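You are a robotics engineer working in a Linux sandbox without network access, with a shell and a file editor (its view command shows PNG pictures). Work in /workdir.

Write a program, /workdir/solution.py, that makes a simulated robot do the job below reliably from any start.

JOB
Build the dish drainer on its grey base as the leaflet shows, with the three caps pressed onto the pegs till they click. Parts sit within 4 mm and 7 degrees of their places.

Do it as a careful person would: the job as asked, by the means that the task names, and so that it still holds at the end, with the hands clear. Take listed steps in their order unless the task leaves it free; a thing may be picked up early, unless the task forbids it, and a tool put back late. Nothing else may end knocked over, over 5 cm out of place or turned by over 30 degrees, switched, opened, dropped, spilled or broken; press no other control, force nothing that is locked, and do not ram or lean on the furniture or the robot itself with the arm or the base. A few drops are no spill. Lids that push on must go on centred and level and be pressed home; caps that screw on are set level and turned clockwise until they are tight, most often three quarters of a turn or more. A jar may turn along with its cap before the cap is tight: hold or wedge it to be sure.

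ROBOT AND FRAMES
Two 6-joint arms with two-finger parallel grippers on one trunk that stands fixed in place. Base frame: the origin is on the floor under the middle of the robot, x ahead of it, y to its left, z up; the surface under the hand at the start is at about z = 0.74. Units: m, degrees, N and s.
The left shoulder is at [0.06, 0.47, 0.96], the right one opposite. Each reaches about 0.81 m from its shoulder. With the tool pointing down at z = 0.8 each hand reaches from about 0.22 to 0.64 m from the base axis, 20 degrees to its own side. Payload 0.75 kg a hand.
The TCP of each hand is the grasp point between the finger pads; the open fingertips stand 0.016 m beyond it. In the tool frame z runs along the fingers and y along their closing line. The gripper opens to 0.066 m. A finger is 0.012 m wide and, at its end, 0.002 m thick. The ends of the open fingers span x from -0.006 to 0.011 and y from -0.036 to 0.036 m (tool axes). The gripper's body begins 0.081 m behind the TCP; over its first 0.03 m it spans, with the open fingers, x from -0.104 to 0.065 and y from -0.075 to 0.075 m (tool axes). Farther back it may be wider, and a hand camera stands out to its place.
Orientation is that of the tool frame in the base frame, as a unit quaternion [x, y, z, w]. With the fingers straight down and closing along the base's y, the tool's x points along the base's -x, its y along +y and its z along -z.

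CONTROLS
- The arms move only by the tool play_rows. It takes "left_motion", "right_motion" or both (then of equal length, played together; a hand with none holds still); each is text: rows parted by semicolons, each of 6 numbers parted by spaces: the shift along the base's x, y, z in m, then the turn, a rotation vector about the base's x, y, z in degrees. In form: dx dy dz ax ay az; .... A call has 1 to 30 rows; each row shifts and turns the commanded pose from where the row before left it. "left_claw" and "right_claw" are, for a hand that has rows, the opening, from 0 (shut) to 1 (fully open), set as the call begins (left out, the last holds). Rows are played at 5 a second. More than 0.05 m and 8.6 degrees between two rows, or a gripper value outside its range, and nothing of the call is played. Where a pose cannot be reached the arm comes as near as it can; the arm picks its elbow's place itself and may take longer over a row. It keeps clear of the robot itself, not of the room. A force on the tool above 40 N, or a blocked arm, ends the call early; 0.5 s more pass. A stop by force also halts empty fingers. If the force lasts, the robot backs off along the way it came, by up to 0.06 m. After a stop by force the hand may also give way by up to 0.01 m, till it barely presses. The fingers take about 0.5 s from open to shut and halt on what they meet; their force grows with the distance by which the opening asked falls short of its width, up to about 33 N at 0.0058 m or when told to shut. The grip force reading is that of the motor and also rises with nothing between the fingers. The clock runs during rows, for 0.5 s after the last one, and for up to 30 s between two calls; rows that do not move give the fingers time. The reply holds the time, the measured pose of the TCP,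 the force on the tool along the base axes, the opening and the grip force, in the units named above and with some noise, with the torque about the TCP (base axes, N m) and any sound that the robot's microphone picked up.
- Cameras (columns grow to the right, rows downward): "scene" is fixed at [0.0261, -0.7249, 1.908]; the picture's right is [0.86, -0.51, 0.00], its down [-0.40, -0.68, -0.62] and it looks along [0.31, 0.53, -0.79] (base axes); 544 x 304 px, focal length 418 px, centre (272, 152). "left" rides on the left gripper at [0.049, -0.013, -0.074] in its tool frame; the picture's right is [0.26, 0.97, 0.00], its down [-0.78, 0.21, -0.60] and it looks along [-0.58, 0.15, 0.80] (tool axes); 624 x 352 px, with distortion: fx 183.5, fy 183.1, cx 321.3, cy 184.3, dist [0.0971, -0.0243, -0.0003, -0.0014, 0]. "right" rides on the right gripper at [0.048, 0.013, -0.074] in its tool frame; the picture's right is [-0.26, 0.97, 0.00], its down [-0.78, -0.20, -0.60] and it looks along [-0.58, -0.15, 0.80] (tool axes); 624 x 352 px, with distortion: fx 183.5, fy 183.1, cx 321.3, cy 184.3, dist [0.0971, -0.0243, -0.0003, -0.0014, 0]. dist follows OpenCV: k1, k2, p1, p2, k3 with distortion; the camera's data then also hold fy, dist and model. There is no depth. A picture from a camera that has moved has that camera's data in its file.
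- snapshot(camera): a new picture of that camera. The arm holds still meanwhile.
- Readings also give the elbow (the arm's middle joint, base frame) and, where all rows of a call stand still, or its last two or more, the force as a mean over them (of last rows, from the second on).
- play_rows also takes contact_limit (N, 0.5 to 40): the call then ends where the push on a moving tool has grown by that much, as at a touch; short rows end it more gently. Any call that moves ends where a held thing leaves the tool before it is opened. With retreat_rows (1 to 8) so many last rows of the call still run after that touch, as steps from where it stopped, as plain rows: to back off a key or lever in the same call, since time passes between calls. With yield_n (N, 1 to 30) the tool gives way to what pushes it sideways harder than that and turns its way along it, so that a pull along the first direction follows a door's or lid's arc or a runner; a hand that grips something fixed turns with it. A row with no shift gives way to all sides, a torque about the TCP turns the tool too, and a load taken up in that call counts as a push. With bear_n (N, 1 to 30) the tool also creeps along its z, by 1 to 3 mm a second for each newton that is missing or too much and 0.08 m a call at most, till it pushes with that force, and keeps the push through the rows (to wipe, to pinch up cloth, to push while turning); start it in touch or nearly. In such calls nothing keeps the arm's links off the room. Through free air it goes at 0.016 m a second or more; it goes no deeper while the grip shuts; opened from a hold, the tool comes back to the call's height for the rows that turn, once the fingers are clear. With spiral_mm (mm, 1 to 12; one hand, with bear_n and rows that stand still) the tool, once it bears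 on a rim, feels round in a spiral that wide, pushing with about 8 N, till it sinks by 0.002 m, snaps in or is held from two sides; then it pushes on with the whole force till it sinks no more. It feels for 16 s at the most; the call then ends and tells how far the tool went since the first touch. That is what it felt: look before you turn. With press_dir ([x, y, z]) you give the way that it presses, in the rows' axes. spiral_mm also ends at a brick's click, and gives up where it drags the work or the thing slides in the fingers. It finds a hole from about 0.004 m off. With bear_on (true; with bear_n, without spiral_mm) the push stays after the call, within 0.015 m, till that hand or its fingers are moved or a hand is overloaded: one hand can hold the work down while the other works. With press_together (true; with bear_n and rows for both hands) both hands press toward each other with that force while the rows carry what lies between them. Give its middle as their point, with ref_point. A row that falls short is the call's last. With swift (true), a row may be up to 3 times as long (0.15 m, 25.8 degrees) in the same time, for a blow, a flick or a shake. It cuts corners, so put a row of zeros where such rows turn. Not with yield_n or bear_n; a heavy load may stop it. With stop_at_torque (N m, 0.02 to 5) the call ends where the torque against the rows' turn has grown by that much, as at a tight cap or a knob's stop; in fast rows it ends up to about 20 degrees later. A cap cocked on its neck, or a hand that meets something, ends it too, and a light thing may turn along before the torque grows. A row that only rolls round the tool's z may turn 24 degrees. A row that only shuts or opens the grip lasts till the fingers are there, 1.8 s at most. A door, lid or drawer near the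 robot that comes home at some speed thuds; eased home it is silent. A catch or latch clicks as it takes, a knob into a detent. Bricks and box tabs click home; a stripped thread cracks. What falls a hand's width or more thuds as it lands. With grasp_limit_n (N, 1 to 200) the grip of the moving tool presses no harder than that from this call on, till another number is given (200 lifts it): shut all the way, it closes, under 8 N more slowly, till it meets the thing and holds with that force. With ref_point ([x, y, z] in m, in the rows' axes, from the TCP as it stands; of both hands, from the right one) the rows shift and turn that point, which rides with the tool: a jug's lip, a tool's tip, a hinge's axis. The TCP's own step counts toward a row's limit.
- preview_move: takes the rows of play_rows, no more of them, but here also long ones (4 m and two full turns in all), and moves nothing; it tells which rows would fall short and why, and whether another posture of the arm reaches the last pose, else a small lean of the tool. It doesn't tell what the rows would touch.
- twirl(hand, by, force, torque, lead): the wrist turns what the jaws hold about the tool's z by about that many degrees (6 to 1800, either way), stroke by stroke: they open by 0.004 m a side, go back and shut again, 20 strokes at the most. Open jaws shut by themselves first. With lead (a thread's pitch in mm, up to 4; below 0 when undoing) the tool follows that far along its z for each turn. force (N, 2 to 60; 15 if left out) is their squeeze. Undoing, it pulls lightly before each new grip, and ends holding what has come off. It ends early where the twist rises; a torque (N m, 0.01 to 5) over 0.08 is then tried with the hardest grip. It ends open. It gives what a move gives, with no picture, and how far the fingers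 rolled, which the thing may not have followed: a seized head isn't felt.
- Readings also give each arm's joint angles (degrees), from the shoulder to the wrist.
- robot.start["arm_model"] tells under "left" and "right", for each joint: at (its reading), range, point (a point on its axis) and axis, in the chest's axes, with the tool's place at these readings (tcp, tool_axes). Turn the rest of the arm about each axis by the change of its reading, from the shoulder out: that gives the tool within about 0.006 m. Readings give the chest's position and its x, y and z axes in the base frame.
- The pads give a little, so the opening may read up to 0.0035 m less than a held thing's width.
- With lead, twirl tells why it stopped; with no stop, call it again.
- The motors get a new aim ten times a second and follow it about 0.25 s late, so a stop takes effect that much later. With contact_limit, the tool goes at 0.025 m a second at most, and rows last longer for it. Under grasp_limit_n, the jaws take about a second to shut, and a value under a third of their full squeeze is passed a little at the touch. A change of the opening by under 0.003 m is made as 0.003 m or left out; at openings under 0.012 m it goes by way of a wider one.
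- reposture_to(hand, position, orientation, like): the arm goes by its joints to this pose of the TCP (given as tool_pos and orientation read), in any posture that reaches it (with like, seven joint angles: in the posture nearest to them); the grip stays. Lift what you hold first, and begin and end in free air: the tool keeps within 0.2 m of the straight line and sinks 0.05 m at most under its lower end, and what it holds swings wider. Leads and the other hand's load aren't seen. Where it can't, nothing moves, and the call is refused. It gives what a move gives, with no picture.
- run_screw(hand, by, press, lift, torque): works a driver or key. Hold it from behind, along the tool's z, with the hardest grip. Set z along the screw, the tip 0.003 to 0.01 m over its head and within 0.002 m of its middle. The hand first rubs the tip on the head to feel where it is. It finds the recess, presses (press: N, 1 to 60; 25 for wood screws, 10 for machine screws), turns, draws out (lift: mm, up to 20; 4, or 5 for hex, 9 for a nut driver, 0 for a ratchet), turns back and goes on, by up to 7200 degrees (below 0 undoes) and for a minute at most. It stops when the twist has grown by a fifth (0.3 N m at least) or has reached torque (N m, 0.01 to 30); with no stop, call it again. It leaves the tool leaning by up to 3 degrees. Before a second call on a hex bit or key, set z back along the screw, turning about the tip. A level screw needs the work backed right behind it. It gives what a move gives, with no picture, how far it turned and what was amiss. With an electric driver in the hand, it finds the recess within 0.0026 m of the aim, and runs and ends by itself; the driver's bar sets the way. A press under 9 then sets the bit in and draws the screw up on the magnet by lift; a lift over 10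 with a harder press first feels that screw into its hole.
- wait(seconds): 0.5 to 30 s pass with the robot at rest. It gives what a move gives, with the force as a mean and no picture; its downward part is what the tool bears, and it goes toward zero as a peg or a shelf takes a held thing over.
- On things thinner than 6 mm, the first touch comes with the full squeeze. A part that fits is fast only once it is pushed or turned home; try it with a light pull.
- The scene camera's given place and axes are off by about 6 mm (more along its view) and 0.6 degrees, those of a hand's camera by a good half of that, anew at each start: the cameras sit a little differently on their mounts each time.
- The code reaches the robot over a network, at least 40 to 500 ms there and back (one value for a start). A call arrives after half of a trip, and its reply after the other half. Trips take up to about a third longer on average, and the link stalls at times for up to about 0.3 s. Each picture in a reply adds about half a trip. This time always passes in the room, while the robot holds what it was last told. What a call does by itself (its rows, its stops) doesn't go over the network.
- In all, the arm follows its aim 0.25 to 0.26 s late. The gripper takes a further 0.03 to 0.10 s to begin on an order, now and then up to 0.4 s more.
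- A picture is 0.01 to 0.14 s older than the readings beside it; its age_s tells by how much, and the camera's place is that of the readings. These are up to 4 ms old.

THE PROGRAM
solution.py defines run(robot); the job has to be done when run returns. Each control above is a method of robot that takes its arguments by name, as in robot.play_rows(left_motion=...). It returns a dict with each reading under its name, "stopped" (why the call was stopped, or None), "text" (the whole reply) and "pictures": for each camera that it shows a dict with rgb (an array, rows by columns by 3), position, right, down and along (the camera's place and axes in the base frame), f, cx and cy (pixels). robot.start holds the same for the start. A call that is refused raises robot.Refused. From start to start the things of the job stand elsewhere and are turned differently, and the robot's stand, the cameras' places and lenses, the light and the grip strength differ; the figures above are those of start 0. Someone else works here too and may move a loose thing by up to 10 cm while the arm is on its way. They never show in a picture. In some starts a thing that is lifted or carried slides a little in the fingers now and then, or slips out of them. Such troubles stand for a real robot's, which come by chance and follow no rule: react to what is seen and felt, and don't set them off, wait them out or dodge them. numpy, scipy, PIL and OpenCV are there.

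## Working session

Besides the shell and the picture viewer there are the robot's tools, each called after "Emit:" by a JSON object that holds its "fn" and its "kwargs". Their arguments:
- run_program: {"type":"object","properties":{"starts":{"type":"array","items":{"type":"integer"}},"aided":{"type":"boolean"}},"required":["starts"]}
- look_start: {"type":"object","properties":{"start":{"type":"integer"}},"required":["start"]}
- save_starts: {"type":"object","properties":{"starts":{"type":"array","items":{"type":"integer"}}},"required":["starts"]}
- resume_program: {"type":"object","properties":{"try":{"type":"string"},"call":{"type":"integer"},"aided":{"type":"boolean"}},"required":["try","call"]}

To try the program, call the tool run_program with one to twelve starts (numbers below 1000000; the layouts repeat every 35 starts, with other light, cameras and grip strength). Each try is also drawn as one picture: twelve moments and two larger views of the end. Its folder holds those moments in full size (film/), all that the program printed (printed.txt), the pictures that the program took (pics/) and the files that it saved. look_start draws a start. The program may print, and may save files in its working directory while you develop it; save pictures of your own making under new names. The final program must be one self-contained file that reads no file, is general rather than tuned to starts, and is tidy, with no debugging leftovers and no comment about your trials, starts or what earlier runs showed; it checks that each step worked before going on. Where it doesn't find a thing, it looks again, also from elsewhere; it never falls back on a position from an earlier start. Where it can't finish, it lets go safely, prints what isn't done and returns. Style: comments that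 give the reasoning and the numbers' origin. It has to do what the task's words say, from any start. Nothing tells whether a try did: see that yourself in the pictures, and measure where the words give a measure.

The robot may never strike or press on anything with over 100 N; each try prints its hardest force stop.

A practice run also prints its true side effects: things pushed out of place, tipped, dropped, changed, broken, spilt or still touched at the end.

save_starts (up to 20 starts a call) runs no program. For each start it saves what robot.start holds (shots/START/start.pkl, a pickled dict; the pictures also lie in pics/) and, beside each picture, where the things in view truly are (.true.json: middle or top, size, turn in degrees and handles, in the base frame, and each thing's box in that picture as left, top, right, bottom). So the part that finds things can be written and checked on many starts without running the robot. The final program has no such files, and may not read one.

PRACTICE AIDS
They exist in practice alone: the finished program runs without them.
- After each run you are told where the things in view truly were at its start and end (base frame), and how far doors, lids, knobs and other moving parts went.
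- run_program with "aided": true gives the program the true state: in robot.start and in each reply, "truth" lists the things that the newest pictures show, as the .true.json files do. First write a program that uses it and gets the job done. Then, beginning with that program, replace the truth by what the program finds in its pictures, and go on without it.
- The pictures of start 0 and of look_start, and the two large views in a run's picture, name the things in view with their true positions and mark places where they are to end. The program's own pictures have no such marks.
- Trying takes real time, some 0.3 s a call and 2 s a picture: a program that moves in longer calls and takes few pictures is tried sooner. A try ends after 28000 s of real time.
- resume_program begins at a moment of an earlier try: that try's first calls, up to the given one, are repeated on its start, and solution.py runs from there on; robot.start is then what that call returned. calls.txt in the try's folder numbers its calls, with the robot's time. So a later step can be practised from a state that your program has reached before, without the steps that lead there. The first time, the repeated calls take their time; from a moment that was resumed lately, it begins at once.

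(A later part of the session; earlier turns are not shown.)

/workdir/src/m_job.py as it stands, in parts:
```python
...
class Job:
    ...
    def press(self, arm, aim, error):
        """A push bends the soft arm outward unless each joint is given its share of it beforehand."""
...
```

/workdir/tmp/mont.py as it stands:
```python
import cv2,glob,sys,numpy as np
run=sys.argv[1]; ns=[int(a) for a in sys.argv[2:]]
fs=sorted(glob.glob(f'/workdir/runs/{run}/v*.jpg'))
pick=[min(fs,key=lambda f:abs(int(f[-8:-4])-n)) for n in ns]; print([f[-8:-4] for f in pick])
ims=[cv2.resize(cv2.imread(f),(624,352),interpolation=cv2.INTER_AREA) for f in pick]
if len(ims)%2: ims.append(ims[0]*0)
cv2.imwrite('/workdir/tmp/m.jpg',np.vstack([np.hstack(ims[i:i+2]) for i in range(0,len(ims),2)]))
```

Emit:
{"fn": "run_program", "kwargs": {"starts": [152,153,154,155,156,157,158,159,160,161], "aided": false}}

```text
start 152: the program ran to its end; ended at 1063 s after 723 calls; force stops 0; side effects: none; picture: runs/046_start152/film.png
truly, at the start (base frame, m): drainer base middle [0.389, -0.059, 0.75], turned -87.0 degrees; notched bearer middle [0.45, 0.352, 0.753], turned -97.0 degrees; notched bearer middle [0.351, 0.444, 0.753], turned 83.0 degrees; hoop rail middle [0.413, 0.151, 0.754], turned -3.0 degrees; hoop rail middle [0.421, 0.206, 0.754], turned 1.0 degrees; peg rail middle [0.429, 0.266, 0.761], turned 0.0 degrees; plate hoop middle [0.54, -0.287, 0.794], turned -86.0 degrees; plate hoop middle [0.543, -0.331, 0.794], turned -86.0 degrees; plate hoop middle [0.546, -0.374, 0.794], turned -86.0 degrees; plate hoop middle [0.549, -0.418, 0.794], turned -86.0 degrees; plate hoop middle [0.552, -0.462, 0.794], turned -86.0 degrees; glass peg middle [0.449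, -0.315, 0.8], turned -86.0 degrees; glass peg middle [0.453, -0.381, 0.8], turned -86.0 degrees; glass peg middle [0.458, -0.447, 0.8], turned -86.0 degrees; cutlery cup middle [0.313, -0.281, 0.785], turned 21.0 degrees; peg cap middle [0.553, -0.199, 0.749], turned 156.0 degrees
truly, at the end (base frame, m): drainer base middle [0.382, -0.06, 0.75], turned -87.0 degrees; notched bearer middle [0.376, 0.06, 0.759], turned -87.0 degrees; notched bearer middle [0.387, -0.18, 0.759], turned 93.0 degrees; hoop rail middle [0.382, -0.06, 0.771], turned -87.0 degrees; hoop rail middle [0.306, -0.063, 0.771], turned -87.0 degrees; peg rail middle [0.458, -0.057, 0.778], turned -87.0 degrees; plate hoop middle [0.339, 0.035, 0.817], turned -87.0 degrees; plate hoop middle [0.342, -0.012, 0.817], turned -87.0 degrees; plate hoop middle [0.348, -0.159, 0.817], turned -87.0 degrees; plate hoop middle [0.346, -0.109, 0.817], turned -87.0 degrees; plate hoop middle [0.344, -0.062, 0.817], turned -87.0 degrees; glass peg middle [0.459, -0.081, 0.823], turned -101.0 degrees; glass peg middle [0.456, -0.021, 0.823], turned -132.0 degrees; glass peg middle [0.453, 0.04, 0.823], turned -118.0 degrees; cutlery cup middle [0.463, -0.165, 0.829], turned -171.0 degrees; peg cap middle [0.453, 0.04, 0.875], turned 114.0 degrees
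The drainer is built.
723 no truth calls 723 t 1062.6 cpu 165

start 153: the program ran to its end; ended at 4478 s after 2982 calls; force stops 0; side effects: none; picture: runs/046_start153/film.png
truly, at the start (base frame, m): drainer base middle [0.403, -0.021, 0.75], turned -97.0 degrees; notched bearer middle [0.485, 0.396, 0.753], turned -86.0 degrees; notched bearer middle [0.339, 0.473, 0.753], turned -84.0 degrees; hoop rail middle [0.403, 0.195, 0.754], turned 3.0 degrees; hoop rail middle [0.375, 0.245, 0.754], turned 0.0 degrees; peg rail middle [0.406, 0.294, 0.761], turned -3.0 degrees; plate hoop middle [0.441, -0.263, 0.794], turned -97.0 degrees; plate hoop middle [0.436, -0.307, 0.794], turned -97.0 degrees; plate hoop middle [0.431, -0.351, 0.794], turned -97.0 degrees; plate hoop middle [0.426, -0.394, 0.794], turned -97.0 degrees; plate hoop middle [0.421, -0.438, 0.794], turned -97.0 degrees; glass peg middle [0.346, -0.274, 0.8], turned -97.0 degrees; glass peg middle [0.339, -0.34, 0.8], turned -97.0 degrees; glass peg middle [0.331, -0.405, 0.8], turned -97.0 degrees; cutlery cup middle [0.293, -0.523, 0.785], turned -13.0 degrees; peg cap middle [0.24, 0.019, 0.749], turned 131.0 degrees
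truly, at the end (base frame, m): drainer base middle [0.38, -0.046, 0.75], turned -97.0 degrees; notched bearer middle [0.366, -0.164, 0.759], turned 83.0 degrees; notched bearer middle [0.395, 0.074, 0.759], turned 83.0 degrees; hoop rail middle [0.38, -0.045, 0.771], turned -97.0 degrees; hoop rail middle [0.305, -0.036, 0.771], turned -97.0 degrees; peg rail middle [0.456, -0.054, 0.778], turned -97.0 degrees; plate hoop middle [0.348, 0.007, 0.817], turned -97.0 degrees; plate hoop middle [0.343, -0.041, 0.817], turned -97.0 degrees; plate hoop middle [0.337, -0.09, 0.817], turned 83.0 degrees; plate hoop middle [0.331, -0.136, 0.817], turned 83.0 degrees; plate hoop middle [0.354, 0.057, 0.817], turned -97.0 degrees; glass peg middle [0.467, 0.041, 0.823], turned 1.0 degrees; glass peg middle [0.46, -0.018, 0.823], turned 8.0 degrees; glass peg middle [0.453, -0.078, 0.823], turned -13.0 degrees; cutlery cup middle [0.443, -0.161, 0.829], turned 173.0 degrees; peg cap middle [0.467, 0.041, 0.875], turned -168.0 degrees
Trouble: the hoop does not go in
Trouble: the hoop is not where it was
Trouble: the hoop does not go in
Trouble: the hoop does not go in
Trouble: the hoop is not where it was
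Trouble: the hoop does not go in
Trouble: the hoop is not where it was
Trouble: the hand does not get to the hoop
Trouble: the hoop is not where it was
Trouble: the hoop is not where it was
Trouble: the hoop does not go in
Trouble: the hoop does not go in
Trouble: the hoop does not go in
The drainer is built.
2982 no truth calls 2982 t 4477.5 cpu 711

start 154: the program ran to its end; ended at 1078 s after 749 calls; force stops 0; side effects: none; picture: runs/046_start154/film.png
truly, at the start (base frame, m): drainer base middle [0.422, 0.059, 0.75], turned 166.0 degrees; notched bearer middle [0.519, 0.47, 0.753], turned 86.0 degrees; notched bearer middle [0.445, 0.61, 0.753], turned 114.0 degrees; hoop rail middle [0.488, 0.276, 0.754], turned 2.0 degrees; hoop rail middle [0.504, 0.353, 0.754], turned 1.0 degrees; peg rail middle [0.481, 0.396, 0.761], turned -1.0 degrees; plate hoop middle [0.506, -0.149, 0.794], turned -83.0 degrees; plate hoop middle [0.511, -0.192, 0.794], turned -83.0 degrees; plate hoop middle [0.516, -0.236, 0.794], turned -83.0 degrees; plate hoop middle [0.521, -0.28, 0.794], turned -83.0 degrees; plate hoop middle [0.526, -0.324, 0.794], turned -83.0 degrees; glass peg middle [0.416, -0.181, 0.8], turned -83.0 degrees; glass peg middle [0.423, -0.247, 0.8], turned -83.0 degrees; glass peg middle [0.431, -0.312, 0.8], turned -83.0 degrees; cutlery cup middle [0.349, -0.208, 0.785], turned 86.0 degrees; peg cap middle [0.34, -0.27, 0.749], turned 111.0 degrees
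truly, at the end (base frame, m): drainer base middle [0.373, 0.031, 0.75], turned 165.0 degrees; notched bearer middle [0.489, 0.0, 0.759], turned -15.0 degrees; notched bearer middle [0.258, 0.063, 0.759], turned -15.0 degrees; hoop rail middle [0.373, 0.032, 0.771], turned -15.0 degrees; hoop rail middle [0.394, 0.105, 0.771], turned -15.0 degrees; peg rail middle [0.354, -0.041, 0.778], turned 165.0 degrees; plate hoop middle [0.476, 0.044, 0.817], turned -15.0 degrees; plate hoop middle [0.431, 0.056, 0.817], turned -15.0 degrees; plate hoop middle [0.383, 0.068, 0.817], turned -16.0 degrees; plate hoop middle [0.292, 0.093, 0.817], turned -15.0 degrees; plate hoop middle [0.337, 0.081, 0.817], turned -15.0 degrees; glass peg middle [0.331, -0.035, 0.823], turned -15.0 degrees; glass peg middle [0.389, -0.051, 0.823], turned -105.0 degrees; glass peg middle [0.446, -0.066, 0.823], turned -134.0 degrees; cutlery cup middle [0.25, -0.013, 0.829], turned 116.0 degrees; peg cap middle [0.389, -0.051, 0.875], turned 68.0 degrees
The drainer is built.
749 no truth calls 749 t 1077.8 cpu 154

start 155: the program ran to its end; ended at 1530 s after 1231 calls; force stops 0; side effects: none; picture: runs/046_start155/film.png
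truly, at the start (base frame, m): drainer base middle [0.504, 0.138, 0.75], turned -86.0 degrees; notched bearer middle [0.482, 0.494, 0.753], turned -91.0 degrees; notched bearer middle [0.443, 0.636, 0.753], turned 30.0 degrees; hoop rail middle [0.509, 0.346, 0.754], turned 3.0 degrees; hoop rail middle [0.532, 0.398, 0.754], turned -2.0 degrees; peg rail middle [0.513, 0.443, 0.761], turned 1.0 degrees; plate hoop middle [0.588, -0.08, 0.794], turned -88.0 degrees; plate hoop middle [0.59, -0.124, 0.794], turned -88.0 degrees; plate hoop middle [0.592, -0.168, 0.794], turned -88.0 degrees; plate hoop middle [0.594, -0.212, 0.794], turned -88.0 degrees; plate hoop middle [0.596, -0.256, 0.794], turned -88.0 degrees; glass peg middle [0.496, -0.106, 0.8], turned -88.0 degrees; glass peg middle [0.499, -0.172, 0.8], turned -88.0 degrees; glass peg middle [0.502, -0.238, 0.8], turned -88.0 degrees; cutlery cup middle [0.551, -0.351, 0.785], turned 133.0 degrees; peg cap middle [0.411, -0.262, 0.749], turned -17.0 degrees
truly, at the end (base frame, m): drainer base middle [0.449, 0.144, 0.75], turned -85.0 degrees; notched bearer middle [0.438, 0.263, 0.759], turned 95.0 degrees; notched bearer middle [0.46, 0.024, 0.759], turned 95.0 degrees; hoop rail middle [0.449, 0.144, 0.771], turned -85.0 degrees; hoop rail middle [0.373, 0.137, 0.771], turned -85.0 degrees; peg rail middle [0.525, 0.15, 0.778], turned -85.0 degrees; plate hoop middle [0.42, 0.043, 0.817], turned -85.0 degrees; plate hoop middle [0.416, 0.094, 0.817], turned -85.0 degrees; plate hoop middle [0.412, 0.141, 0.817], turned -85.0 degrees; plate hoop middle [0.407, 0.187, 0.817], turned -85.0 degrees; plate hoop middle [0.402, 0.236, 0.817], turned -85.0 degrees; glass peg middle [0.527, 0.127, 0.823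], turned -73.0 degrees; glass peg middle [0.522, 0.186, 0.823], turned -56.0 degrees; glass peg middle [0.517, 0.246, 0.823], turned -70.0 degrees; cutlery cup middle [0.535, 0.043, 0.829], turned -114.0 degrees; peg cap middle [0.522, 0.186, 0.875], turned 157.0 degrees
Trouble: stopped in row 1 (left hand): the held thing left the tool; the commanded pose is now the measured one
Trouble: the hand does not get to the peg
The drainer is built.
1231 no truth calls 1231 t 1530.1 cpu 294

start 156: the program ran to its end; ended at 1049 s after 801 calls; force stops 0; side effects: none; picture: runs/046_start156/film.png
truly, at the start (base frame, m): drainer base middle [0.436, -0.02, 0.75], turned -92.0 degrees; notched bearer middle [0.42, 0.355, 0.753], turned -90.0 degrees; notched bearer middle [0.441, 0.416, 0.753], turned 97.0 degrees; hoop rail middle [0.42, 0.221, 0.754], turned -4.0 degrees; hoop rail middle [0.417, 0.514, 0.754], turned 19.0 degrees; peg rail middle [0.405, 0.293, 0.761], turned 5.0 degrees; plate hoop middle [0.531, -0.238, 0.794], turned -84.0 degrees; plate hoop middle [0.536, -0.282, 0.794], turned -84.0 degrees; plate hoop middle [0.541, -0.325, 0.794], turned -84.0 degrees; plate hoop middle [0.546, -0.369, 0.794], turned -84.0 degrees; plate hoop middle [0.551, -0.413, 0.794], turned -84.0 degrees; glass peg middle [0.441, -0.27, 0.8], turned -84.0 degrees; glass peg middle [0.448, -0.336, 0.8], turned -84.0 degrees; glass peg middle [0.456, -0.401, 0.8], turned -84.0 degrees; cutlery cup middle [0.326, -0.245, 0.785], turned 169.0 degrees; peg cap middle [0.517, -0.534, 0.749], turned 110.0 degrees
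truly, at the end (base frame, m): drainer base middle [0.395, -0.027, 0.75], turned -93.0 degrees; notched bearer middle [0.402, 0.093, 0.759], turned -93.0 degrees; notched bearer middle [0.388, -0.146, 0.759], turned -93.0 degrees; hoop rail middle [0.319, -0.023, 0.771], turned -93.0 degrees; hoop rail middle [0.395, -0.027, 0.771], turned 87.0 degrees; peg rail middle [0.471, -0.03, 0.778], turned -93.0 degrees; plate hoop middle [0.36, 0.024, 0.817], turned -93.0 degrees; plate hoop middle [0.357, -0.024, 0.817], turned -93.0 degrees; plate hoop middle [0.351, -0.12, 0.817], turned -93.0 degrees; plate hoop middle [0.354, -0.071, 0.817], turned -93.0 degrees; plate hoop middle [0.363, 0.071, 0.817], turned -93.0 degrees; glass peg middle [0.476, 0.065, 0.823], turned 28.0 degrees; glass peg middle [0.473, 0.006, 0.823], turned 25.0 degrees; glass peg middle [0.47, -0.054, 0.823], turned 25.0 degrees; cutlery cup middle [0.465, -0.138, 0.829], turned 89.0 degrees; peg cap middle [0.476, 0.065, 0.875], turned -90.0 degrees
The drainer is built.
801 no truth calls 801 t 1048.3 cpu 200

start 157: the program ran to its end; ended at 1472 s after 1088 calls; force stops 0; side effects: none; picture: runs/046_start157/film.png
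truly, at the start (base frame, m): drainer base middle [0.396, 0.1, 0.75], turned 8.0 degrees; notched bearer middle [0.315, 0.506, 0.753], turned -84.0 degrees; notched bearer middle [0.526, 0.579, 0.753], turned -134.0 degrees; hoop rail middle [0.365, 0.319, 0.754], turned -14.0 degrees; hoop rail middle [0.366, 0.4, 0.754], turned -2.0 degrees; peg rail middle [0.375, 0.45, 0.761], turned 0.0 degrees; plate hoop middle [0.49, -0.114, 0.794], turned -101.0 degrees; plate hoop middle [0.482, -0.157, 0.794], turned -101.0 degrees; plate hoop middle [0.473, -0.201, 0.794], turned -101.0 degrees; plate hoop middle [0.465, -0.244, 0.794], turned -101.0 degrees; plate hoop middle [0.456, -0.287, 0.794], turned -101.0 degrees; glass peg middle [0.395, -0.118, 0.8], turned -101.0 degrees; glass peg middle [0.382, -0.183, 0.8], turned -101.0 degrees; glass peg middle [0.369, -0.247, 0.8], turned -101.0 degrees; cutlery cup middle [0.282, -0.383, 0.785], turned 57.0 degrees; peg cap middle [0.311, -0.196, 0.749], turned -94.0 degrees
truly, at the end (base frame, m): drainer base middle [0.375, 0.074, 0.75], turned 7.0 degrees; notched bearer middle [0.256, 0.06, 0.759], turned 7.0 degrees; notched bearer middle [0.494, 0.09, 0.759], turned -173.0 degrees; hoop rail middle [0.375, 0.075, 0.771], turned 7.0 degrees; hoop rail middle [0.366, 0.15, 0.771], turned 7.0 degrees; peg rail middle [0.384, 0.0, 0.778], turned -173.0 degrees; plate hoop middle [0.323, 0.107, 0.817], turned 7.0 degrees; plate hoop middle [0.276, 0.101, 0.817], turned 7.0 degrees; plate hoop middle [0.466, 0.125, 0.817], turned 7.0 degrees; plate hoop middle [0.418, 0.119, 0.817], turned 7.0 degrees; plate hoop middle [0.372, 0.113, 0.817], turned 7.0 degrees; glass peg middle [0.48, 0.012, 0.823], turned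 -25.0 degrees; glass peg middle [0.42, 0.004, 0.823], turned -157.0 degrees; glass peg middle [0.36, -0.004, 0.823], turned 22.0 degrees; cutlery cup middle [0.277, -0.014, 0.829], turned 33.0 degrees; peg cap middle [0.42, 0.004, 0.875], turned -1.0 degrees
Trouble: stopped in row 3 (left hand): the held thing left the tool; the commanded pose is now the measured one
Trouble: no room to set the hoop as it is held
The drainer is built.
1088 no truth calls 1088 t 1472.0 cpu 290

start 158: the program ran to its end; ended at 1311 s after 906 calls; force stops 0; side effects: none; picture: runs/046_start158/film.png
truly, at the start (base frame, m): drainer base middle [0.55, 0.014, 0.75], turned -6.0 degrees; notched bearer middle [0.459, 0.409, 0.753], turned -84.0 degrees; notched bearer middle [0.549, 0.516, 0.753], turned 100.0 degrees; hoop rail middle [0.505, 0.248, 0.754], turned 2.0 degrees; hoop rail middle [0.525, 0.295, 0.754], turned 0.0 degrees; peg rail middle [0.521, 0.359, 0.761], turned 0.0 degrees; plate hoop middle [0.614, -0.206, 0.794], turned -76.0 degrees; plate hoop middle [0.625, -0.249, 0.794], turned -76.0 degrees; plate hoop middle [0.635, -0.292, 0.794], turned -76.0 degrees; plate hoop middle [0.646, -0.335, 0.794], turned -76.0 degrees; plate hoop middle [0.656, -0.377, 0.794], turned -76.0 degrees; glass peg middle [0.529, -0.25, 0.8], turned -76.0 degrees; glass peg middle [0.545, -0.314, 0.8], turned -76.0 degrees; glass peg middle [0.561, -0.378, 0.8], turned -76.0 degrees; cutlery cup middle [0.487, -0.502, 0.785], turned -61.0 degrees; peg cap middle [0.444, -0.197, 0.749], turned 74.0 degrees
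truly, at the end (base frame, m): drainer base middle [0.462, -0.016, 0.75], turned -6.0 degrees; notched bearer middle [0.344, -0.002, 0.759], turned 174.0 degrees; notched bearer middle [0.582, -0.028, 0.759], turned -6.0 degrees; hoop rail middle [0.463, -0.015, 0.771], turned -6.0 degrees; hoop rail middle [0.471, 0.06, 0.771], turned -6.0 degrees; peg rail middle [0.455, -0.091, 0.778], turned 174.0 degrees; plate hoop middle [0.563, 0.012, 0.817], turned -6.0 degrees; plate hoop middle [0.374, 0.032, 0.817], turned -6.0 degrees; plate hoop middle [0.417, 0.027, 0.817], turned -6.0 degrees; plate hoop middle [0.515, 0.017, 0.817], turned -6.0 degrees; plate hoop middle [0.467, 0.022, 0.817], turned -6.0 degrees; glass peg middle [0.55, -0.101, 0.823], turned 10.0 degrees; glass peg middle [0.49, -0.095, 0.823], turned -111.0 degrees; glass peg middle [0.431, -0.088, 0.823], turned 72.0 degrees; cutlery cup middle [0.347, -0.08, 0.829], turned -8.0 degrees; peg cap middle [0.49, -0.095, 0.875], turned 7.0 degrees
The drainer is built.
906 no truth calls 906 t 1310.5 cpu 216

start 159: the program ran to its end; ended at 1374 s after 1021 calls; force stops 0; side effects: none; picture: runs/046_start159/film.png
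truly, at the start (base frame, m): drainer base middle [0.57, -0.02, 0.75], turned -93.0 degrees; notched bearer middle [0.526, 0.386, 0.753], turned -92.0 degrees; notched bearer middle [0.507, 0.504, 0.753], turned -35.0 degrees; hoop rail middle [0.531, 0.199, 0.754], turned -2.0 degrees; hoop rail middle [0.621, 0.26, 0.754], turned 0.0 degrees; peg rail middle [0.553, 0.308, 0.761], turned 1.0 degrees; plate hoop middle [0.615, -0.25, 0.794], turned -98.0 degrees; plate hoop middle [0.609, -0.293, 0.794], turned -98.0 degrees; plate hoop middle [0.603, -0.337, 0.794], turned -98.0 degrees; plate hoop middle [0.597, -0.381, 0.794], turned -98.0 degrees; plate hoop middle [0.591, -0.424, 0.794], turned -98.0 degrees; glass peg middle [0.52, -0.259, 0.8], turned -98.0 degrees; glass peg middle [0.511, -0.324, 0.8], turned -98.0 degrees; glass peg middle [0.502, -0.39, 0.8], turned -98.0 degrees; cutlery cup middle [0.408, -0.276, 0.785], turned -21.0 degrees; peg cap middle [0.388, -0.144, 0.749], turned 60.0 degrees
truly, at the end (base frame, m): drainer base middle [0.433, -0.026, 0.75], turned -94.0 degrees; notched bearer middle [0.442, 0.094, 0.759], turned -94.0 degrees; notched bearer middle [0.425, -0.145, 0.759], turned -94.0 degrees; hoop rail middle [0.434, -0.026, 0.771], turned -94.0 degrees; hoop rail middle [0.358, -0.02, 0.771], turned -94.0 degrees; peg rail middle [0.509, -0.03, 0.778], turned -94.0 degrees; plate hoop middle [0.389, -0.117, 0.817], turned -94.0 degrees; plate hoop middle [0.393, -0.069, 0.817], turned -94.0 degrees; plate hoop middle [0.396, -0.023, 0.817], turned -94.0 degrees; plate hoop middle [0.4, 0.026, 0.817], turned -94.0 degrees; plate hoop middle [0.403, 0.075, 0.817], turned -94.0 degrees; glass peg middle [0.516, 0.065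, 0.823], turned -125.0 degrees; glass peg middle [0.512, 0.005, 0.823], turned -139.0 degrees; glass peg middle [0.508, -0.054, 0.823], turned -139.0 degrees; cutlery cup middle [0.502, -0.138, 0.829], turned -85.0 degrees; peg cap middle [0.516, 0.065, 0.875], turned -170.0 degrees
Trouble: the hoop rail is not where it was
The drainer is built.
1021 no truth calls 1021 t 1373.8 cpu 286

start 160: the program ran to its end; ended at 1070 s after 740 calls; force stops 0; side effects: none; picture: runs/046_start160/film.png
truly, at the start (base frame, m): drainer base middle [0.433, 0.054, 0.75], turned -87.0 degrees; notched bearer middle [0.442, 0.625, 0.753], turned -94.0 degrees; notched bearer middle [0.437, 0.532, 0.753], turned -80.0 degrees; hoop rail middle [0.428, 0.266, 0.754], turned -6.0 degrees; hoop rail middle [0.403, 0.333, 0.754], turned -3.0 degrees; peg rail middle [0.376, 0.411, 0.761], turned 9.0 degrees; plate hoop middle [0.54, -0.189, 0.794], turned -101.0 degrees; plate hoop middle [0.532, -0.232, 0.794], turned -101.0 degrees; plate hoop middle [0.524, -0.275, 0.794], turned -101.0 degrees; plate hoop middle [0.516, -0.319, 0.794], turned -101.0 degrees; plate hoop middle [0.508, -0.362, 0.794], turned -101.0 degrees; glass peg middle [0.445, -0.193, 0.8], turned -101.0 degrees; glass peg middle [0.433, -0.258, 0.8], turned -101.0 degrees; glass peg middle [0.421, -0.323, 0.8], turned -101.0 degrees; cutlery cup middle [0.283, -0.272, 0.785], turned 63.0 degrees; peg cap middle [0.269, -0.088, 0.749], turned -151.0 degrees
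truly, at the end (base frame, m): drainer base middle [0.412, 0.028, 0.75], turned -88.0 degrees; notched bearer middle [0.417, -0.091, 0.759], turned 92.0 degrees; notched bearer middle [0.408, 0.148, 0.759], turned -88.0 degrees; hoop rail middle [0.413, 0.029, 0.771], turned -88.0 degrees; hoop rail middle [0.337, 0.026, 0.771], turned -88.0 degrees; peg rail middle [0.489, 0.031, 0.778], turned -88.0 degrees; plate hoop middle [0.375, 0.027, 0.817], turned -88.0 degrees; plate hoop middle [0.377, -0.021, 0.817], turned -88.0 degrees; plate hoop middle [0.379, -0.069, 0.817], turned -88.0 degrees; plate hoop middle [0.374, 0.077, 0.817], turned -88.0 degrees; plate hoop middle [0.371, 0.123, 0.817], turned -88.0 degrees; glass peg middle [0.488, 0.067, 0.823], turned -149.0 degrees; glass peg middle [0.485, 0.127, 0.823], turned -177.0 degrees; glass peg middle [0.49, 0.007, 0.823], turned 1.0 degrees; cutlery cup middle [0.493, -0.077, 0.829], turned 156.0 degrees; peg cap middle [0.485, 0.127, 0.875], turned -65.0 degrees
The drainer is built.
740 no truth calls 740 t 1069.0 cpu 185

start 161: the program ran to its end; ended at 1139 s after 739 calls; force stops 0; side effects: none; picture: runs/046_start161/film.png
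truly, at the start (base frame, m): drainer base middle [0.508, -0.009, 0.75], turned 91.0 degrees; notched bearer middle [0.486, 0.356, 0.753], turned -86.0 degrees; notched bearer middle [0.415, 0.498, 0.753], turned 163.0 degrees; hoop rail middle [0.463, 0.197, 0.754], turned 0.0 degrees; hoop rail middle [0.456, 0.249, 0.754], turned 4.0 degrees; peg rail middle [0.546, 0.313, 0.761], turned 0.0 degrees; plate hoop middle [0.602, -0.252, 0.794], turned -90.0 degrees; plate hoop middle [0.602, -0.296, 0.794], turned -90.0 degrees; plate hoop middle [0.603, -0.34, 0.794], turned -90.0 degrees; plate hoop middle [0.603, -0.384, 0.794], turned -90.0 degrees; plate hoop middle [0.603, -0.428, 0.794], turned -90.0 degrees; glass peg middle [0.509, -0.274, 0.8], turned -90.0 degrees; glass peg middle [0.51, -0.34, 0.8], turned -90.0 degrees; glass peg middle [0.51, -0.406, 0.8], turned -90.0 degrees; cutlery cup middle [0.381, -0.492, 0.785], turned -131.0 degrees; peg cap middle [0.386, -0.31, 0.749], turned 121.0 degrees
truly, at the end (base frame, m): drainer base middle [0.39, -0.044, 0.75], turned 89.0 degrees; notched bearer middle [0.392, 0.076, 0.759], turned -91.0 degrees; notched bearer middle [0.39, -0.164, 0.759], turned -91.0 degrees; hoop rail middle [0.391, -0.044, 0.771], turned -90.0 degrees; hoop rail middle [0.315, -0.043, 0.771], turned -90.0 degrees; peg rail middle [0.467, -0.044, 0.778], turned -90.0 degrees; plate hoop middle [0.353, -0.091, 0.817], turned -91.0 degrees; plate hoop middle [0.354, 0.051, 0.817], turned -91.0 degrees; plate hoop middle [0.353, -0.139, 0.817], turned -91.0 degrees; plate hoop middle [0.354, 0.005, 0.817], turned -91.0 degrees; plate hoop middle [0.353, -0.043, 0.817], turned -91.0 degrees; glass peg middle [0.467,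 0.052, 0.823], turned 15.0 degrees; glass peg middle [0.467, -0.008, 0.823], turned -1.0 degrees; glass peg middle [0.466, -0.068, 0.823], turned 15.0 degrees; cutlery cup middle [0.466, -0.152, 0.829], turned -27.0 degrees; peg cap middle [0.467, 0.052, 0.875], turned 75.0 degrees
Trouble: the tray is not where it was
The drainer is built.
739 no truth calls 739 t 1138.4 cpu 223
```

```bash
cd /workdir; for d in runs/046_*; do echo $d snaps $(grep -c "press.*snap" $d/log.txt) examines $(grep -c EXAMINE $d/log.txt) plunges $(grep -c plunge $d/log.txt); done; grep -E "EXAMINE" runs/046_start1{52,54,55,56,57,58,59,60,61}/log.txt | cut -c6-170; grep -E "PICK|PLACE|TROUBLE|EXAMINE|END" runs/046_start153/log.txt | cut -c1-130 | awk '$1>300 && $1<1250'
```

```text
runs/046_start152 snaps 3 examines 0 plunges 33
runs/046_start153 snaps 3 examines 48 plunges 150
runs/046_start154 snaps 3 examines 0 plunges 35
runs/046_start155 snaps 3 examines 4 plunges 46
runs/046_start156 snaps 3 examines 1 plunges 35
runs/046_start157 snaps 3 examines 8 plunges 59
runs/046_start158 snaps 3 examines 1 plunges 38
runs/046_start159 snaps 3 examines 6 plunges 43
runs/046_start160 snaps 3 examines 0 plunges 33
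runs/046_start161 snaps 3 examines 1 plunges 32
046_start155/log.txt:368   EXAMINE hoop 14.8 [0.9 0.1 -0.3 0. -9.3 -0.] was [0.6 0.3 -0.1 0. -9. -0.1]
046_start155/log.txt:574   EXAMINE hoop 9.4 [0. 0.2 -0.4 -2.3 -0.5 0.2] was [0.1 0.3 -0.5 -2.5 -0.4 0.]
046_start155/log.txt:824   EXAMINE peg 12.8 [-0.8 -0.4 -0.1 0. -0.1 -0.] was [-2.3 -0.5 0.4 -0. -2.6 -0.]
046_start155/log.txt:860   EXAMINE peg 12.8 [0.4 0.2 -0. 0.3 -1.1 -0.] was [-1.8 0.9 -0.4 -0.6 -3.7 0.3]
046_start156/log.txt:299   EXAMINE peg rail 15.1 [-1.7 0. 0.1 0.1 10.5 0.3] was [-1.3 -0.1 -0.2 0.2 8.1 0.7]
046_start157/log.txt:370   EXAMINE hoop 14.1 [-0.7 -0. -0.9 -1.9 0.9 0.1] was [-0.3 -0.1 -0.9 -0.4 0.9 0.3]
046_start157/log.txt:419   EXAMINE hoop 13.2 [-0.1 0. -0.3 -0.6 0. 0.1] was [0.3 -0.1 -0.6 -0.9 0.4 0.6]
046_start157/log.txt:508   EXAMINE hoop 16.0 [-1. 0.1 -0.6 3.3 -0.5 -0.1] was [-1. 0.3 -0.5 4.2 0.2 -0.5]
046_start157/log.txt:584   EXAMINE hoop 12.3 [-0.5 -0.1 -2.4 -1.6 1.2 -0.] was [-0.3 -0.4 -2. -1.1 1. -0.]
046_start157/log.txt:615   EXAMINE hoop 12.1 [-0.5 -0. -0.1 -1.7 -0.5 0.1] was [-0.2 -0.2 -0.1 -1.7 -0.1 0.5]
046_start157/log.txt:701   EXAMINE hoop 12.1 [0.8 -0.1 -1. -0.9 -0.2 -0.] was [1.1 -0.2 -0.6 -0.6 0.6 0.3]
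046_start157/log.txt:746   EXAMINE hoop 14.6 [1.2 -0. 1.3 -0.1 -11.6 0.1] was [1. -0.1 1.5 -0.4 -11.5 -0.1]
046_start157/log.txt:749   EXAMINE hoop 13.6 [0. -0. -0. 0. -0.1 0.1] was [-0. -0. -0. 0. -0. 0.]
046_start158/log.txt:270   EXAMINE hoop rail 23.1 [-2.1 0.3 1.7 -0.6 7.1 -0.1] was [-1.2 -0.1 0.4 -0.6 7.5 -0.4]
046_start159/log.txt:365   EXAMINE peg rail 18.6 [-1.4 0.2 0.3 0.2 1.4 0.6] was [-1.3 0.7 1.2 -3.5 0.2 3.]
046_start159/log.txt:461   EXAMINE hoop 12.5 [0.3 0.1 -0.1 3.4 -0.9 -0.2] was [0.5 0.3 -0.2 3. -0.8 -0.5]
046_start159/log.txt:563   EXAMINE hoop 16.5 [0.2 0.2 -0. 3.2 0.7 -0.1] was [0.4 0.2 -0.1 2.9 0.6 -0.1]
046_start159/log.txt:668   EXAMINE peg 13.3 [-0.1 -0.2 0.2 0.5 4.8 -0.2] was [-0.1 -0.2 -0. 0.5 2.8 -0.4]
046_start159/log.txt:688   EXAMINE peg 15.6 [-0.6 -0.1 0.6 0.4 -1.1 -0.2] was [-0.2 0. 0.2 0.1 -0.4 -0.1]
046_start159/log.txt:757   EXAMINE peg 15.0 [-0. -0.2 1. 0.2 2. -0.1] was [0.2 -0.2 0.9 0.2 1.7 -0.2]
046_start161/log.txt:358   EXAMINE hoop 11.6 [-0.6 0.1 0.5 -4.2 0.6 0.3] was [-0.1 -0.1 -0.2 -4. 0.2 0.9]
320   END [0. -0.1 0. 0.1 0.3 0.1]
320 PICK right hoop [0.415 -0.439 0.745] reach 0.352 lean 27 q456 36 51 -27
335 PLACE right hoop [0.354 0.054 0.768] reach 0.524 lean 27 q456 16 45 55
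357   END [0.1 0.8 1.3 -0.9 0.3 -0.3]
357 PICK right hoop [0.438 -0.264 0.745] reach 0.402 lean 18 q456 23 44 13
369 PLACE right hoop [0.347 0.006 0.768] reach 0.508 lean 18 q456 11 51 58
391   END [0. 0.7 0.8 -1. 0.1 -0.2]
391 PICK right hoop [0.432 -0.308 0.745] reach 0.383 lean 10 q456 -8 41 39
405 PLACE right hoop [0.342 -0.042 0.768] reach 0.508 lean 10 q456 -10 64 72
427   END [0. 0.1 0.9 -0.1 -0. -0.2]
427 PICK right hoop [0.421 -0.395 0.745] reach 0.376 lean 0 q456 0 49 19
440 PLACE right hoop [0.329 -0.137 0.768] reach 0.441 lean 0 q456 -0 59 58
464   END [0.1 1.6 0.7 -1.8 0.1 -0.]
464 PICK right hoop [0.426 -0.352 0.745] reach 0.392 lean 0 q456 0 51 25
475 PLACE right hoop [0.336 -0.089 0.768] reach 0.480 lean 0 q456 0 64 61
527   EXAMINE hoop 8.3 [0.4 -0. -0.9 1.2 -1.4 0.1] was [1.6 0.2 -1.4 1.7 -2.5 -0.2]
527 PLACE right hoop [0.336 -0.089 0.768] reach 0.479 lean 2 q456 2 63 60
564   EXAMINE hoop 10.6 [0.4 -0. 0.1 3.4 -3.8 -0.3] was [-0. -0. -0. 5.3 -0.2 0.3]
564 PLACE right hoop [0.336 -0.089 0.768] reach 0.475 lean 7 q456 8 62 55
582   EXAMINE hoop 11.6 [0.3 -0.1 -0.6 2.3 -1.2 0.1] was [-0. 0. -0.1 1.1 0.1 0.1]
582 PLACE right hoop [0.336 -0.089 0.768] reach 0.470 lean 9 q456 11 60 53
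614   EXAMINE hoop 7.0 [-0.4 -0. -0.6 0.4 -3.6 0.] was [0.7 0.1 -1.3 4.3 -1.1 0.6]
614 PLACE right hoop [0.336 -0.089 0.768] reach 0.475 lean 12 q456 14 63 50
625 TROUBLE the hoop does not go in 
630   EXAMINE hoop 6.5 [-0.7 -0. -0.1 0.7 -4.5 -0.2] was [0. 0. -0.1 0.5 0. -0.]
630 PLACE right hoop [0.336 -0.089 0.768] reach 0.483 lean 17 q456 -18 66 -104
667   EXAMINE hoop 7.4 [-1.2 -0.3 0.1 2.9 -19. -0.6] was [-0.2 0. -0.7 4.1 -0. 0.2]
667 PLACE right hoop [0.336 -0.089 0.768] reach 0.468 lean 35 q456 -39 66 -86
688   EXAMINE hoop 7.0 [-0. 0.1 0.2 -0.4 8.9 -0.] was [0.3 -0.2 -0.1 -0.1 5.4 -0.4]
688 PLACE right hoop [0.336 -0.089 0.768] reach 0.477 lean 27 q456 -29 66 -94
707 TROUBLE the hoop is not where it was 
716 PICK right hoop [0.33 -0.135 0.769] reach 0.449 lean 2 q456 -1 62 -121
731 PLACE right hoop [0.336 -0.089 0.768] reach 0.474 lean 2 q456 1 62 -120
792   EXAMINE hoop 8.5 [1.2 0. 0.4 -1.4 -4.7 0.1] was [1.7 -0. -0.9 -4.6 -0.6 0.4]
792 PLACE right hoop [0.336 -0.089 0.768] reach 0.468 lean 5 q456 -4 59 -115
820   EXAMINE hoop 8.8 [0. 0. -0.4 -0.2 1. 0.] was [0.1 -0.2 -1.1 -4.7 4.7 -0.1]
820 PLACE right hoop [0.335 -0.089 0.768] reach 0.469 lean 4 q456 -3 59 -116
848   EXAMINE hoop 8.2 [-0.2 -0. -0. -0.8 -1.2 -0.] was [-0.2 -0.2 -0.6 -4.7 3.6 -0.1]
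848 PLACE right hoop [0.335 -0.089 0.768] reach 0.464 lean 6 q456 -4 57 -115
876   EXAMINE hoop 8.7 [-0.1 -0. -0.1 0.5 0.1 -0.] was [0.1 -0.2 -1.1 -5.5 4.8 -0.2]
876 PLACE right hoop [0.335 -0.089 0.768] reach 0.466 lean 5 q456 -4 58 -115
903   EXAMINE hoop 7.5 [-0.2 0. -0.2 -0.7 -0.3 -0.] was [0.2 -0.2 -1.2 -5.1 4.9 -0.]
903 PLACE right hoop [0.335 -0.089 0.768] reach 0.463 lean 6 q456 -4 57 -114
927   EXAMINE hoop 6.2 [-0.2 0.1 -0.3 -0.8 -0.2 -0.] was [0.2 -0.2 -1.1 -6.3 4.9 -0.1]
927 PLACE right hoop [0.335 -0.089 0.768] reach 0.460 lean 7 q456 -4 56 -114
951 TROUBLE the hoop does not go in 
956   EXAMINE hoop 6.5 [0.3 0.1 -1.6 -1.3 3.8 0.] was [0.7 -0. -2.1 -8.3 4.1 -0.5]
956 PLACE right hoop [0.329 -0.137 0.768] reach 0.457 lean 5 q456 -1 66 60
1021   EXAMINE hoop 6.8 [-1. -0.1 -0.3 -2. -0.7 0.3] was [0.5 0.1 -1.3 -0.2 -2.7 0.1]
1021 PLACE right hoop [0.328 -0.137 0.768] reach 0.463 lean 7 q456 -2 69 59
1048   EXAMINE hoop 5.8 [-0.2 -0.1 0.5 -0.8 -4. 0.] was [0.8 0.1 -0.4 -0.2 -3.6 0.2]
1048 PLACE right hoop [0.329 -0.137 0.768] reach 0.472 lean 10 q456 1 72 57
1095   EXAMINE hoop 8.1 [0.1 -0. -0.4 -0.3 -2.5 -0.2] was [-0.2 0. -0.2 -0.2 -0. 0.]
1095 PLACE right hoop [0.329 -0.137 0.768] reach 0.477 lean 12 q456 3 74 56
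1122   EXAMINE hoop 8.1 [0.4 0.2 -1. -1.7 3.4 -0.] was [1.6 0.4 -2. -3.9 2.3 -0.3]
1122 PLACE right hoop [0.329 -0.137 0.768] reach 0.476 lean 11 q456 -0 74 58
1147   EXAMINE hoop 8.9 [0.1 0. -0.2 -1.6 -0.3 -0.1] was [1.1 0.3 -1.1 -4.1 -1.6 -0.7]
1147 PLACE right hoop [0.329 -0.137 0.768] reach 0.481 lean 13 q456 -1 76 59
1165 TROUBLE the hoop does not go in 
1170   EXAMINE hoop 10.8 [0.1 -0. -0.3 -1.7 -0.7 -0.4] was [1.2 0.3 -1.1 -2.6 -1.4 -0.5]
1170 PLACE right hoop [0.329 -0.137 0.768] reach 0.390 lean 15 q456 2 38 -123
1205   EXAMINE hoop 9.8 [0.2 0.1 -0.5 -0.5 0.3 -0.1] was [0.4 0.2 -0.7 -2.4 -0.2 -0.6]
1205 PLACE right hoop [0.33 -0.137 0.768] reach 0.389 lean 15 q456 3 38 -125
1231   END [-0.3 0.6 1.5 -0.9 -0.2 0.1]
1248 PICK right hoop [0.364 -0.062 0.781] reach 0.457 lean 34 q456 38 62 8
```

```bash
cd /workdir; awk '$1>=472 && $1<=620' runs/046_start153/log.txt | sed 's/ tray$//' | cut -c1-125 | head -70; python3 tmp/mont.py 046_start153 475 481 492 527 564 614
```

```text
472    see [0.1 -0.1 0.1] hoop [-0. 0. -0. -0. 0. 0.] 20/0.82 c1.00
473   shut 0.0092 [-1.9 0.3 -1. -0.1 -0.1 0.1]
475    see [-0. -0.1 0.1] hoop [-0.5 0. -0.4 -0. 0.1 0.] 10/0.68 c1.00
475 PLACE right hoop [0.336 -0.089 0.768] reach 0.480 lean 0 q456 0 64 61
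479    see [0.1 0.1 -0.5] hoop [0.1 -0. 0. -0. -0.1 -0.1] 14/0.78 c1.00
479    WIDE [17.06 0.89] [0.9 1.6 0.9 0.9 -1.2 0.2]
481    see [0.2 -0.3 -0.2] hoop [0.6 0. -0.1 0. -0.4 0.1] 21/0.72 c0.99
481   show [0.018 -0.013 0.] 0.39 1.22
483    see [0. 0.1 0.] hoop [-0. -0. 0. -0. -0. 0.] 22/0.68 c0.99
483   show [0.022 0. 0.] 0.39 0.98
486    see [0.1 0. -0.1] hoop [0. 0.1 0. 0.1 -0. 0.] 16/0.95 c0.99
489   plunge [0.5 -0.2 19.6] 0.7 0 [0.5 2.5 17.7] F [-0.2 2. 7.7] sd [0.7 1. 0.7 1.1] 
492    see [0.2 -0.2 0.2] hoop [0.3 -0. 0.4 0. -0.1 -0.] 16/0.75 c1.00
494    see [0. 0.2 -0.3] hoop [0. -0.2 0. -0.1 -0. -0.] 20/0.62 c1.00
494   show [0.018 -0.013 0.] 0.38 0.87
496    see [0.1 0.1 -0.2] hoop [-0. -0.1 0. -0.1 -0. 0.] 20/0.59 c1.00
496   show [0.022 0. 0.] 0.38 0.82
499    see [0. 0. 0.2] hoop [0. 0. 0.1 -0. -0.1 0.] 16/0.87 c1.00
502   plunge [0.8 0.2 20.1] 0.9 0 [1.2 4.3 17.2] F [4.6 6.1 9.1] sd [0.7 0.8 0.8 0.9] 
505    see [0.2 -0.1 -0.1] hoop [0.3 -0.1 0.3 -0.1 -0. 0.] 15/0.71 c1.00
507    see [0.2 0.1 -0.1] hoop [-0. -0. 0. -0. 0. 0.] 20/0.51 c1.00
507    WIDE [20.62 0.7] [0.5 -3.5 0.2 -2.2 -0.5 0.]
507   show [0.018 -0.013 0.] 0.38 1.31
509    see [-0.2 -0. 0.] hoop [0.2 -0.2 -0.1 -0.1 -0.1 0.] 20/0.75 c1.00
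509   show [0.022 0. 0.] 0.38 0.90
512    see [0.3 0.2 -0.] hoop [0. -0.1 0.1 -0.1 -0. -0.] 15/0.86 c1.00
521   plunge [-0.2 0. 18.7] 0.3 2 [-0.3 2.4 17.7] F [-3.7 -2.9 7.2] sd [0.7 0.9 0.7 1.] 
527    see [0.3 -0.1 -0.2]
527   EXAMINE hoop 8.3 [0.4 -0. -0.9 1.2 -1.4 0.1] was [1.6 0.2 -1.4 1.7 -2.5 -0.2]
527 PLACE right hoop [0.336 -0.089 0.768] reach 0.479 lean 2 q456 2 63 60
531    see [0.4 0.2 -0.2] hoop [0.1 -0.5 0.1 -0.4 -0.1 -0.] 13/0.91 c1.00
533    see [0. -0.2 -0.1] hoop [-0. -0.4 0.1 -0.2 -0.1 0.] 16/0.79 c1.00
533   show [0.022 0. 0.] 0.39 0.88
535    see [0.2 -0. -0.1] hoop [0. -0.1 0. -0. -0. 0.] 16/0.71 c1.00
535   show [0.018 -0.013 0.] 0.39 0.84
538    see [0. 0.3 -0.1] hoop [0. -0. 0.1 -0. -0. -0.] 12/0.94 c1.00
544   plunge [0.5 0.6 21.1] 0.2 1 [2.7 4.2 17.] F [0.7 -0.6 9.6] sd [0.9 0.8 0.9 0.8] 
547    see [0.1 -0. 0.1] hoop [-0. -0.2 0. -0.1 0. 0.] 12/0.85 c1.00
549    see [0.1 0.1 -0.] hoop [-0.2 -0.1 -0. -0.1 0.1 -0.] 17/0.56 c1.00
549    WIDE [20.66 0.86] [0.1 -6.7 0. -4.2 0.1 -0.1]
549   show [0.018 -0.013 0.] 0.39 0.42
552    see [0.2 0.1 0.1] hoop [-0. -0. 0. -0. -0. -0.] 12/0.94 c1.00
555   plunge [-1.3 -0.8 19.1] 0.8 0 [0.1 -0.3 13.1] F [0.9 1.3 3.2] sd [0.4 0.4 0.4 0.4] 
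556   plunge [-1.3 -0.8 19.1] 0.8 0 [0.1 -0.2 7.2] F [1.4 1.1 4.1] sd [0.4 0.4 0.4 0.4] 
557   down [-0.3 0. 0.2] F [-0.9 -1. 5.2]
558    see [-0.1 0.1 -0.2] hoop [0.1 0. 0.1 0. -0.1 -0.] 11/1.00 c1.00
558   home [-0.1 0.3 0.2] 0.3
564    see [0.3 -0.1 -0.2]
564   EXAMINE hoop 10.6 [0.4 -0. 0.1 3.4 -3.8 -0.3] was [-0. -0. -0. 5.3 -0.2 0.3]
564 PLACE right hoop [0.336 -0.089 0.768] reach 0.475 lean 7 q456 8 62 55
568    see [0.1 0.1 -0.1] hoop [0.1 -0.3 -0. -0.2 -0. -0.] 15/0.90 c1.00
570    see [0.1 0. -0.2] hoop [-0.3 -1.4 0.1 -0.9 0.2 0.1] 20/0.88 c1.00
570   show [0.022 0. 0.] 0.54 0.57
573    see [0. 0.1 -0.] hoop [-0. -0. 0. -0. -0. -0.] 13/1.00 c1.00
576   plunge [0.4 -1.3 19.4] 0.7 0 [2. 4.2 18.6] F [1. 2.7 8.3] sd [0.7 0.4 0.7 0.5] 
582    see [0.2 -0. -0.1]
582   EXAMINE hoop 11.6 [0.3 -0.1 -0.6 2.3 -1.2 0.1] was [-0. 0. -0.1 1.1 0.1 0.1]
582 PLACE right hoop [0.336 -0.089 0.768] reach 0.470 lean 9 q456 11 60 53
586    see [0.2 0.1 -0.1] hoop [0.1 -0.5 0. -0.3 -0. 0.] 15/0.95 c1.00
588    see [-0.1 -0.1 0.1] hoop [0.1 -1.2 0.1 -0.7 -0.1 0.] 14/1.00 c1.00
588   show [-0.018 -0.013 0.] 1.34 1.44
591    see [0.2 0.1 -0.2] hoop [-0. -0.1 0.1 -0. 0. -0.] 12/1.00 c1.00
594   plunge [-0.6 1.1 20.5] 0.7 0 [-1.8 6. 18.7] F [0.6 2.1 7.3] sd [1.5 1.4 1.5 1.4] 
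597    see [0.1 -0.2 0.4] hoop [0.5 -0.2 0.2 -0.1 -0.1 -0.1] 14/0.86 c1.00
599    see [0.1 0.1 -0.2] hoop [0. -0. 0. -0. -0. -0.] 14/0.62 c1.00
599    WIDE [16.68 0.94] [0.6 -4.9 1.1 -3. -0.9 -0.1]
599   show [-0.018 -0.013 0.] 1.47 1.38
602    see [0. 0.3 -0.] hoop [-0. -0. 0.1 -0. 0. 0.] 12/0.94 c1.00
608   plunge [-0.9 -1.6 20.9] 0.4 1 [0. 2.4 19.8] F [-1.1 1.5 9.7] sd [1.8 0.4 1.8 0.6] 
614    see [0.1 0. -0.]
['0475', '0481', '0492', '0527', '0564', '0614']
```

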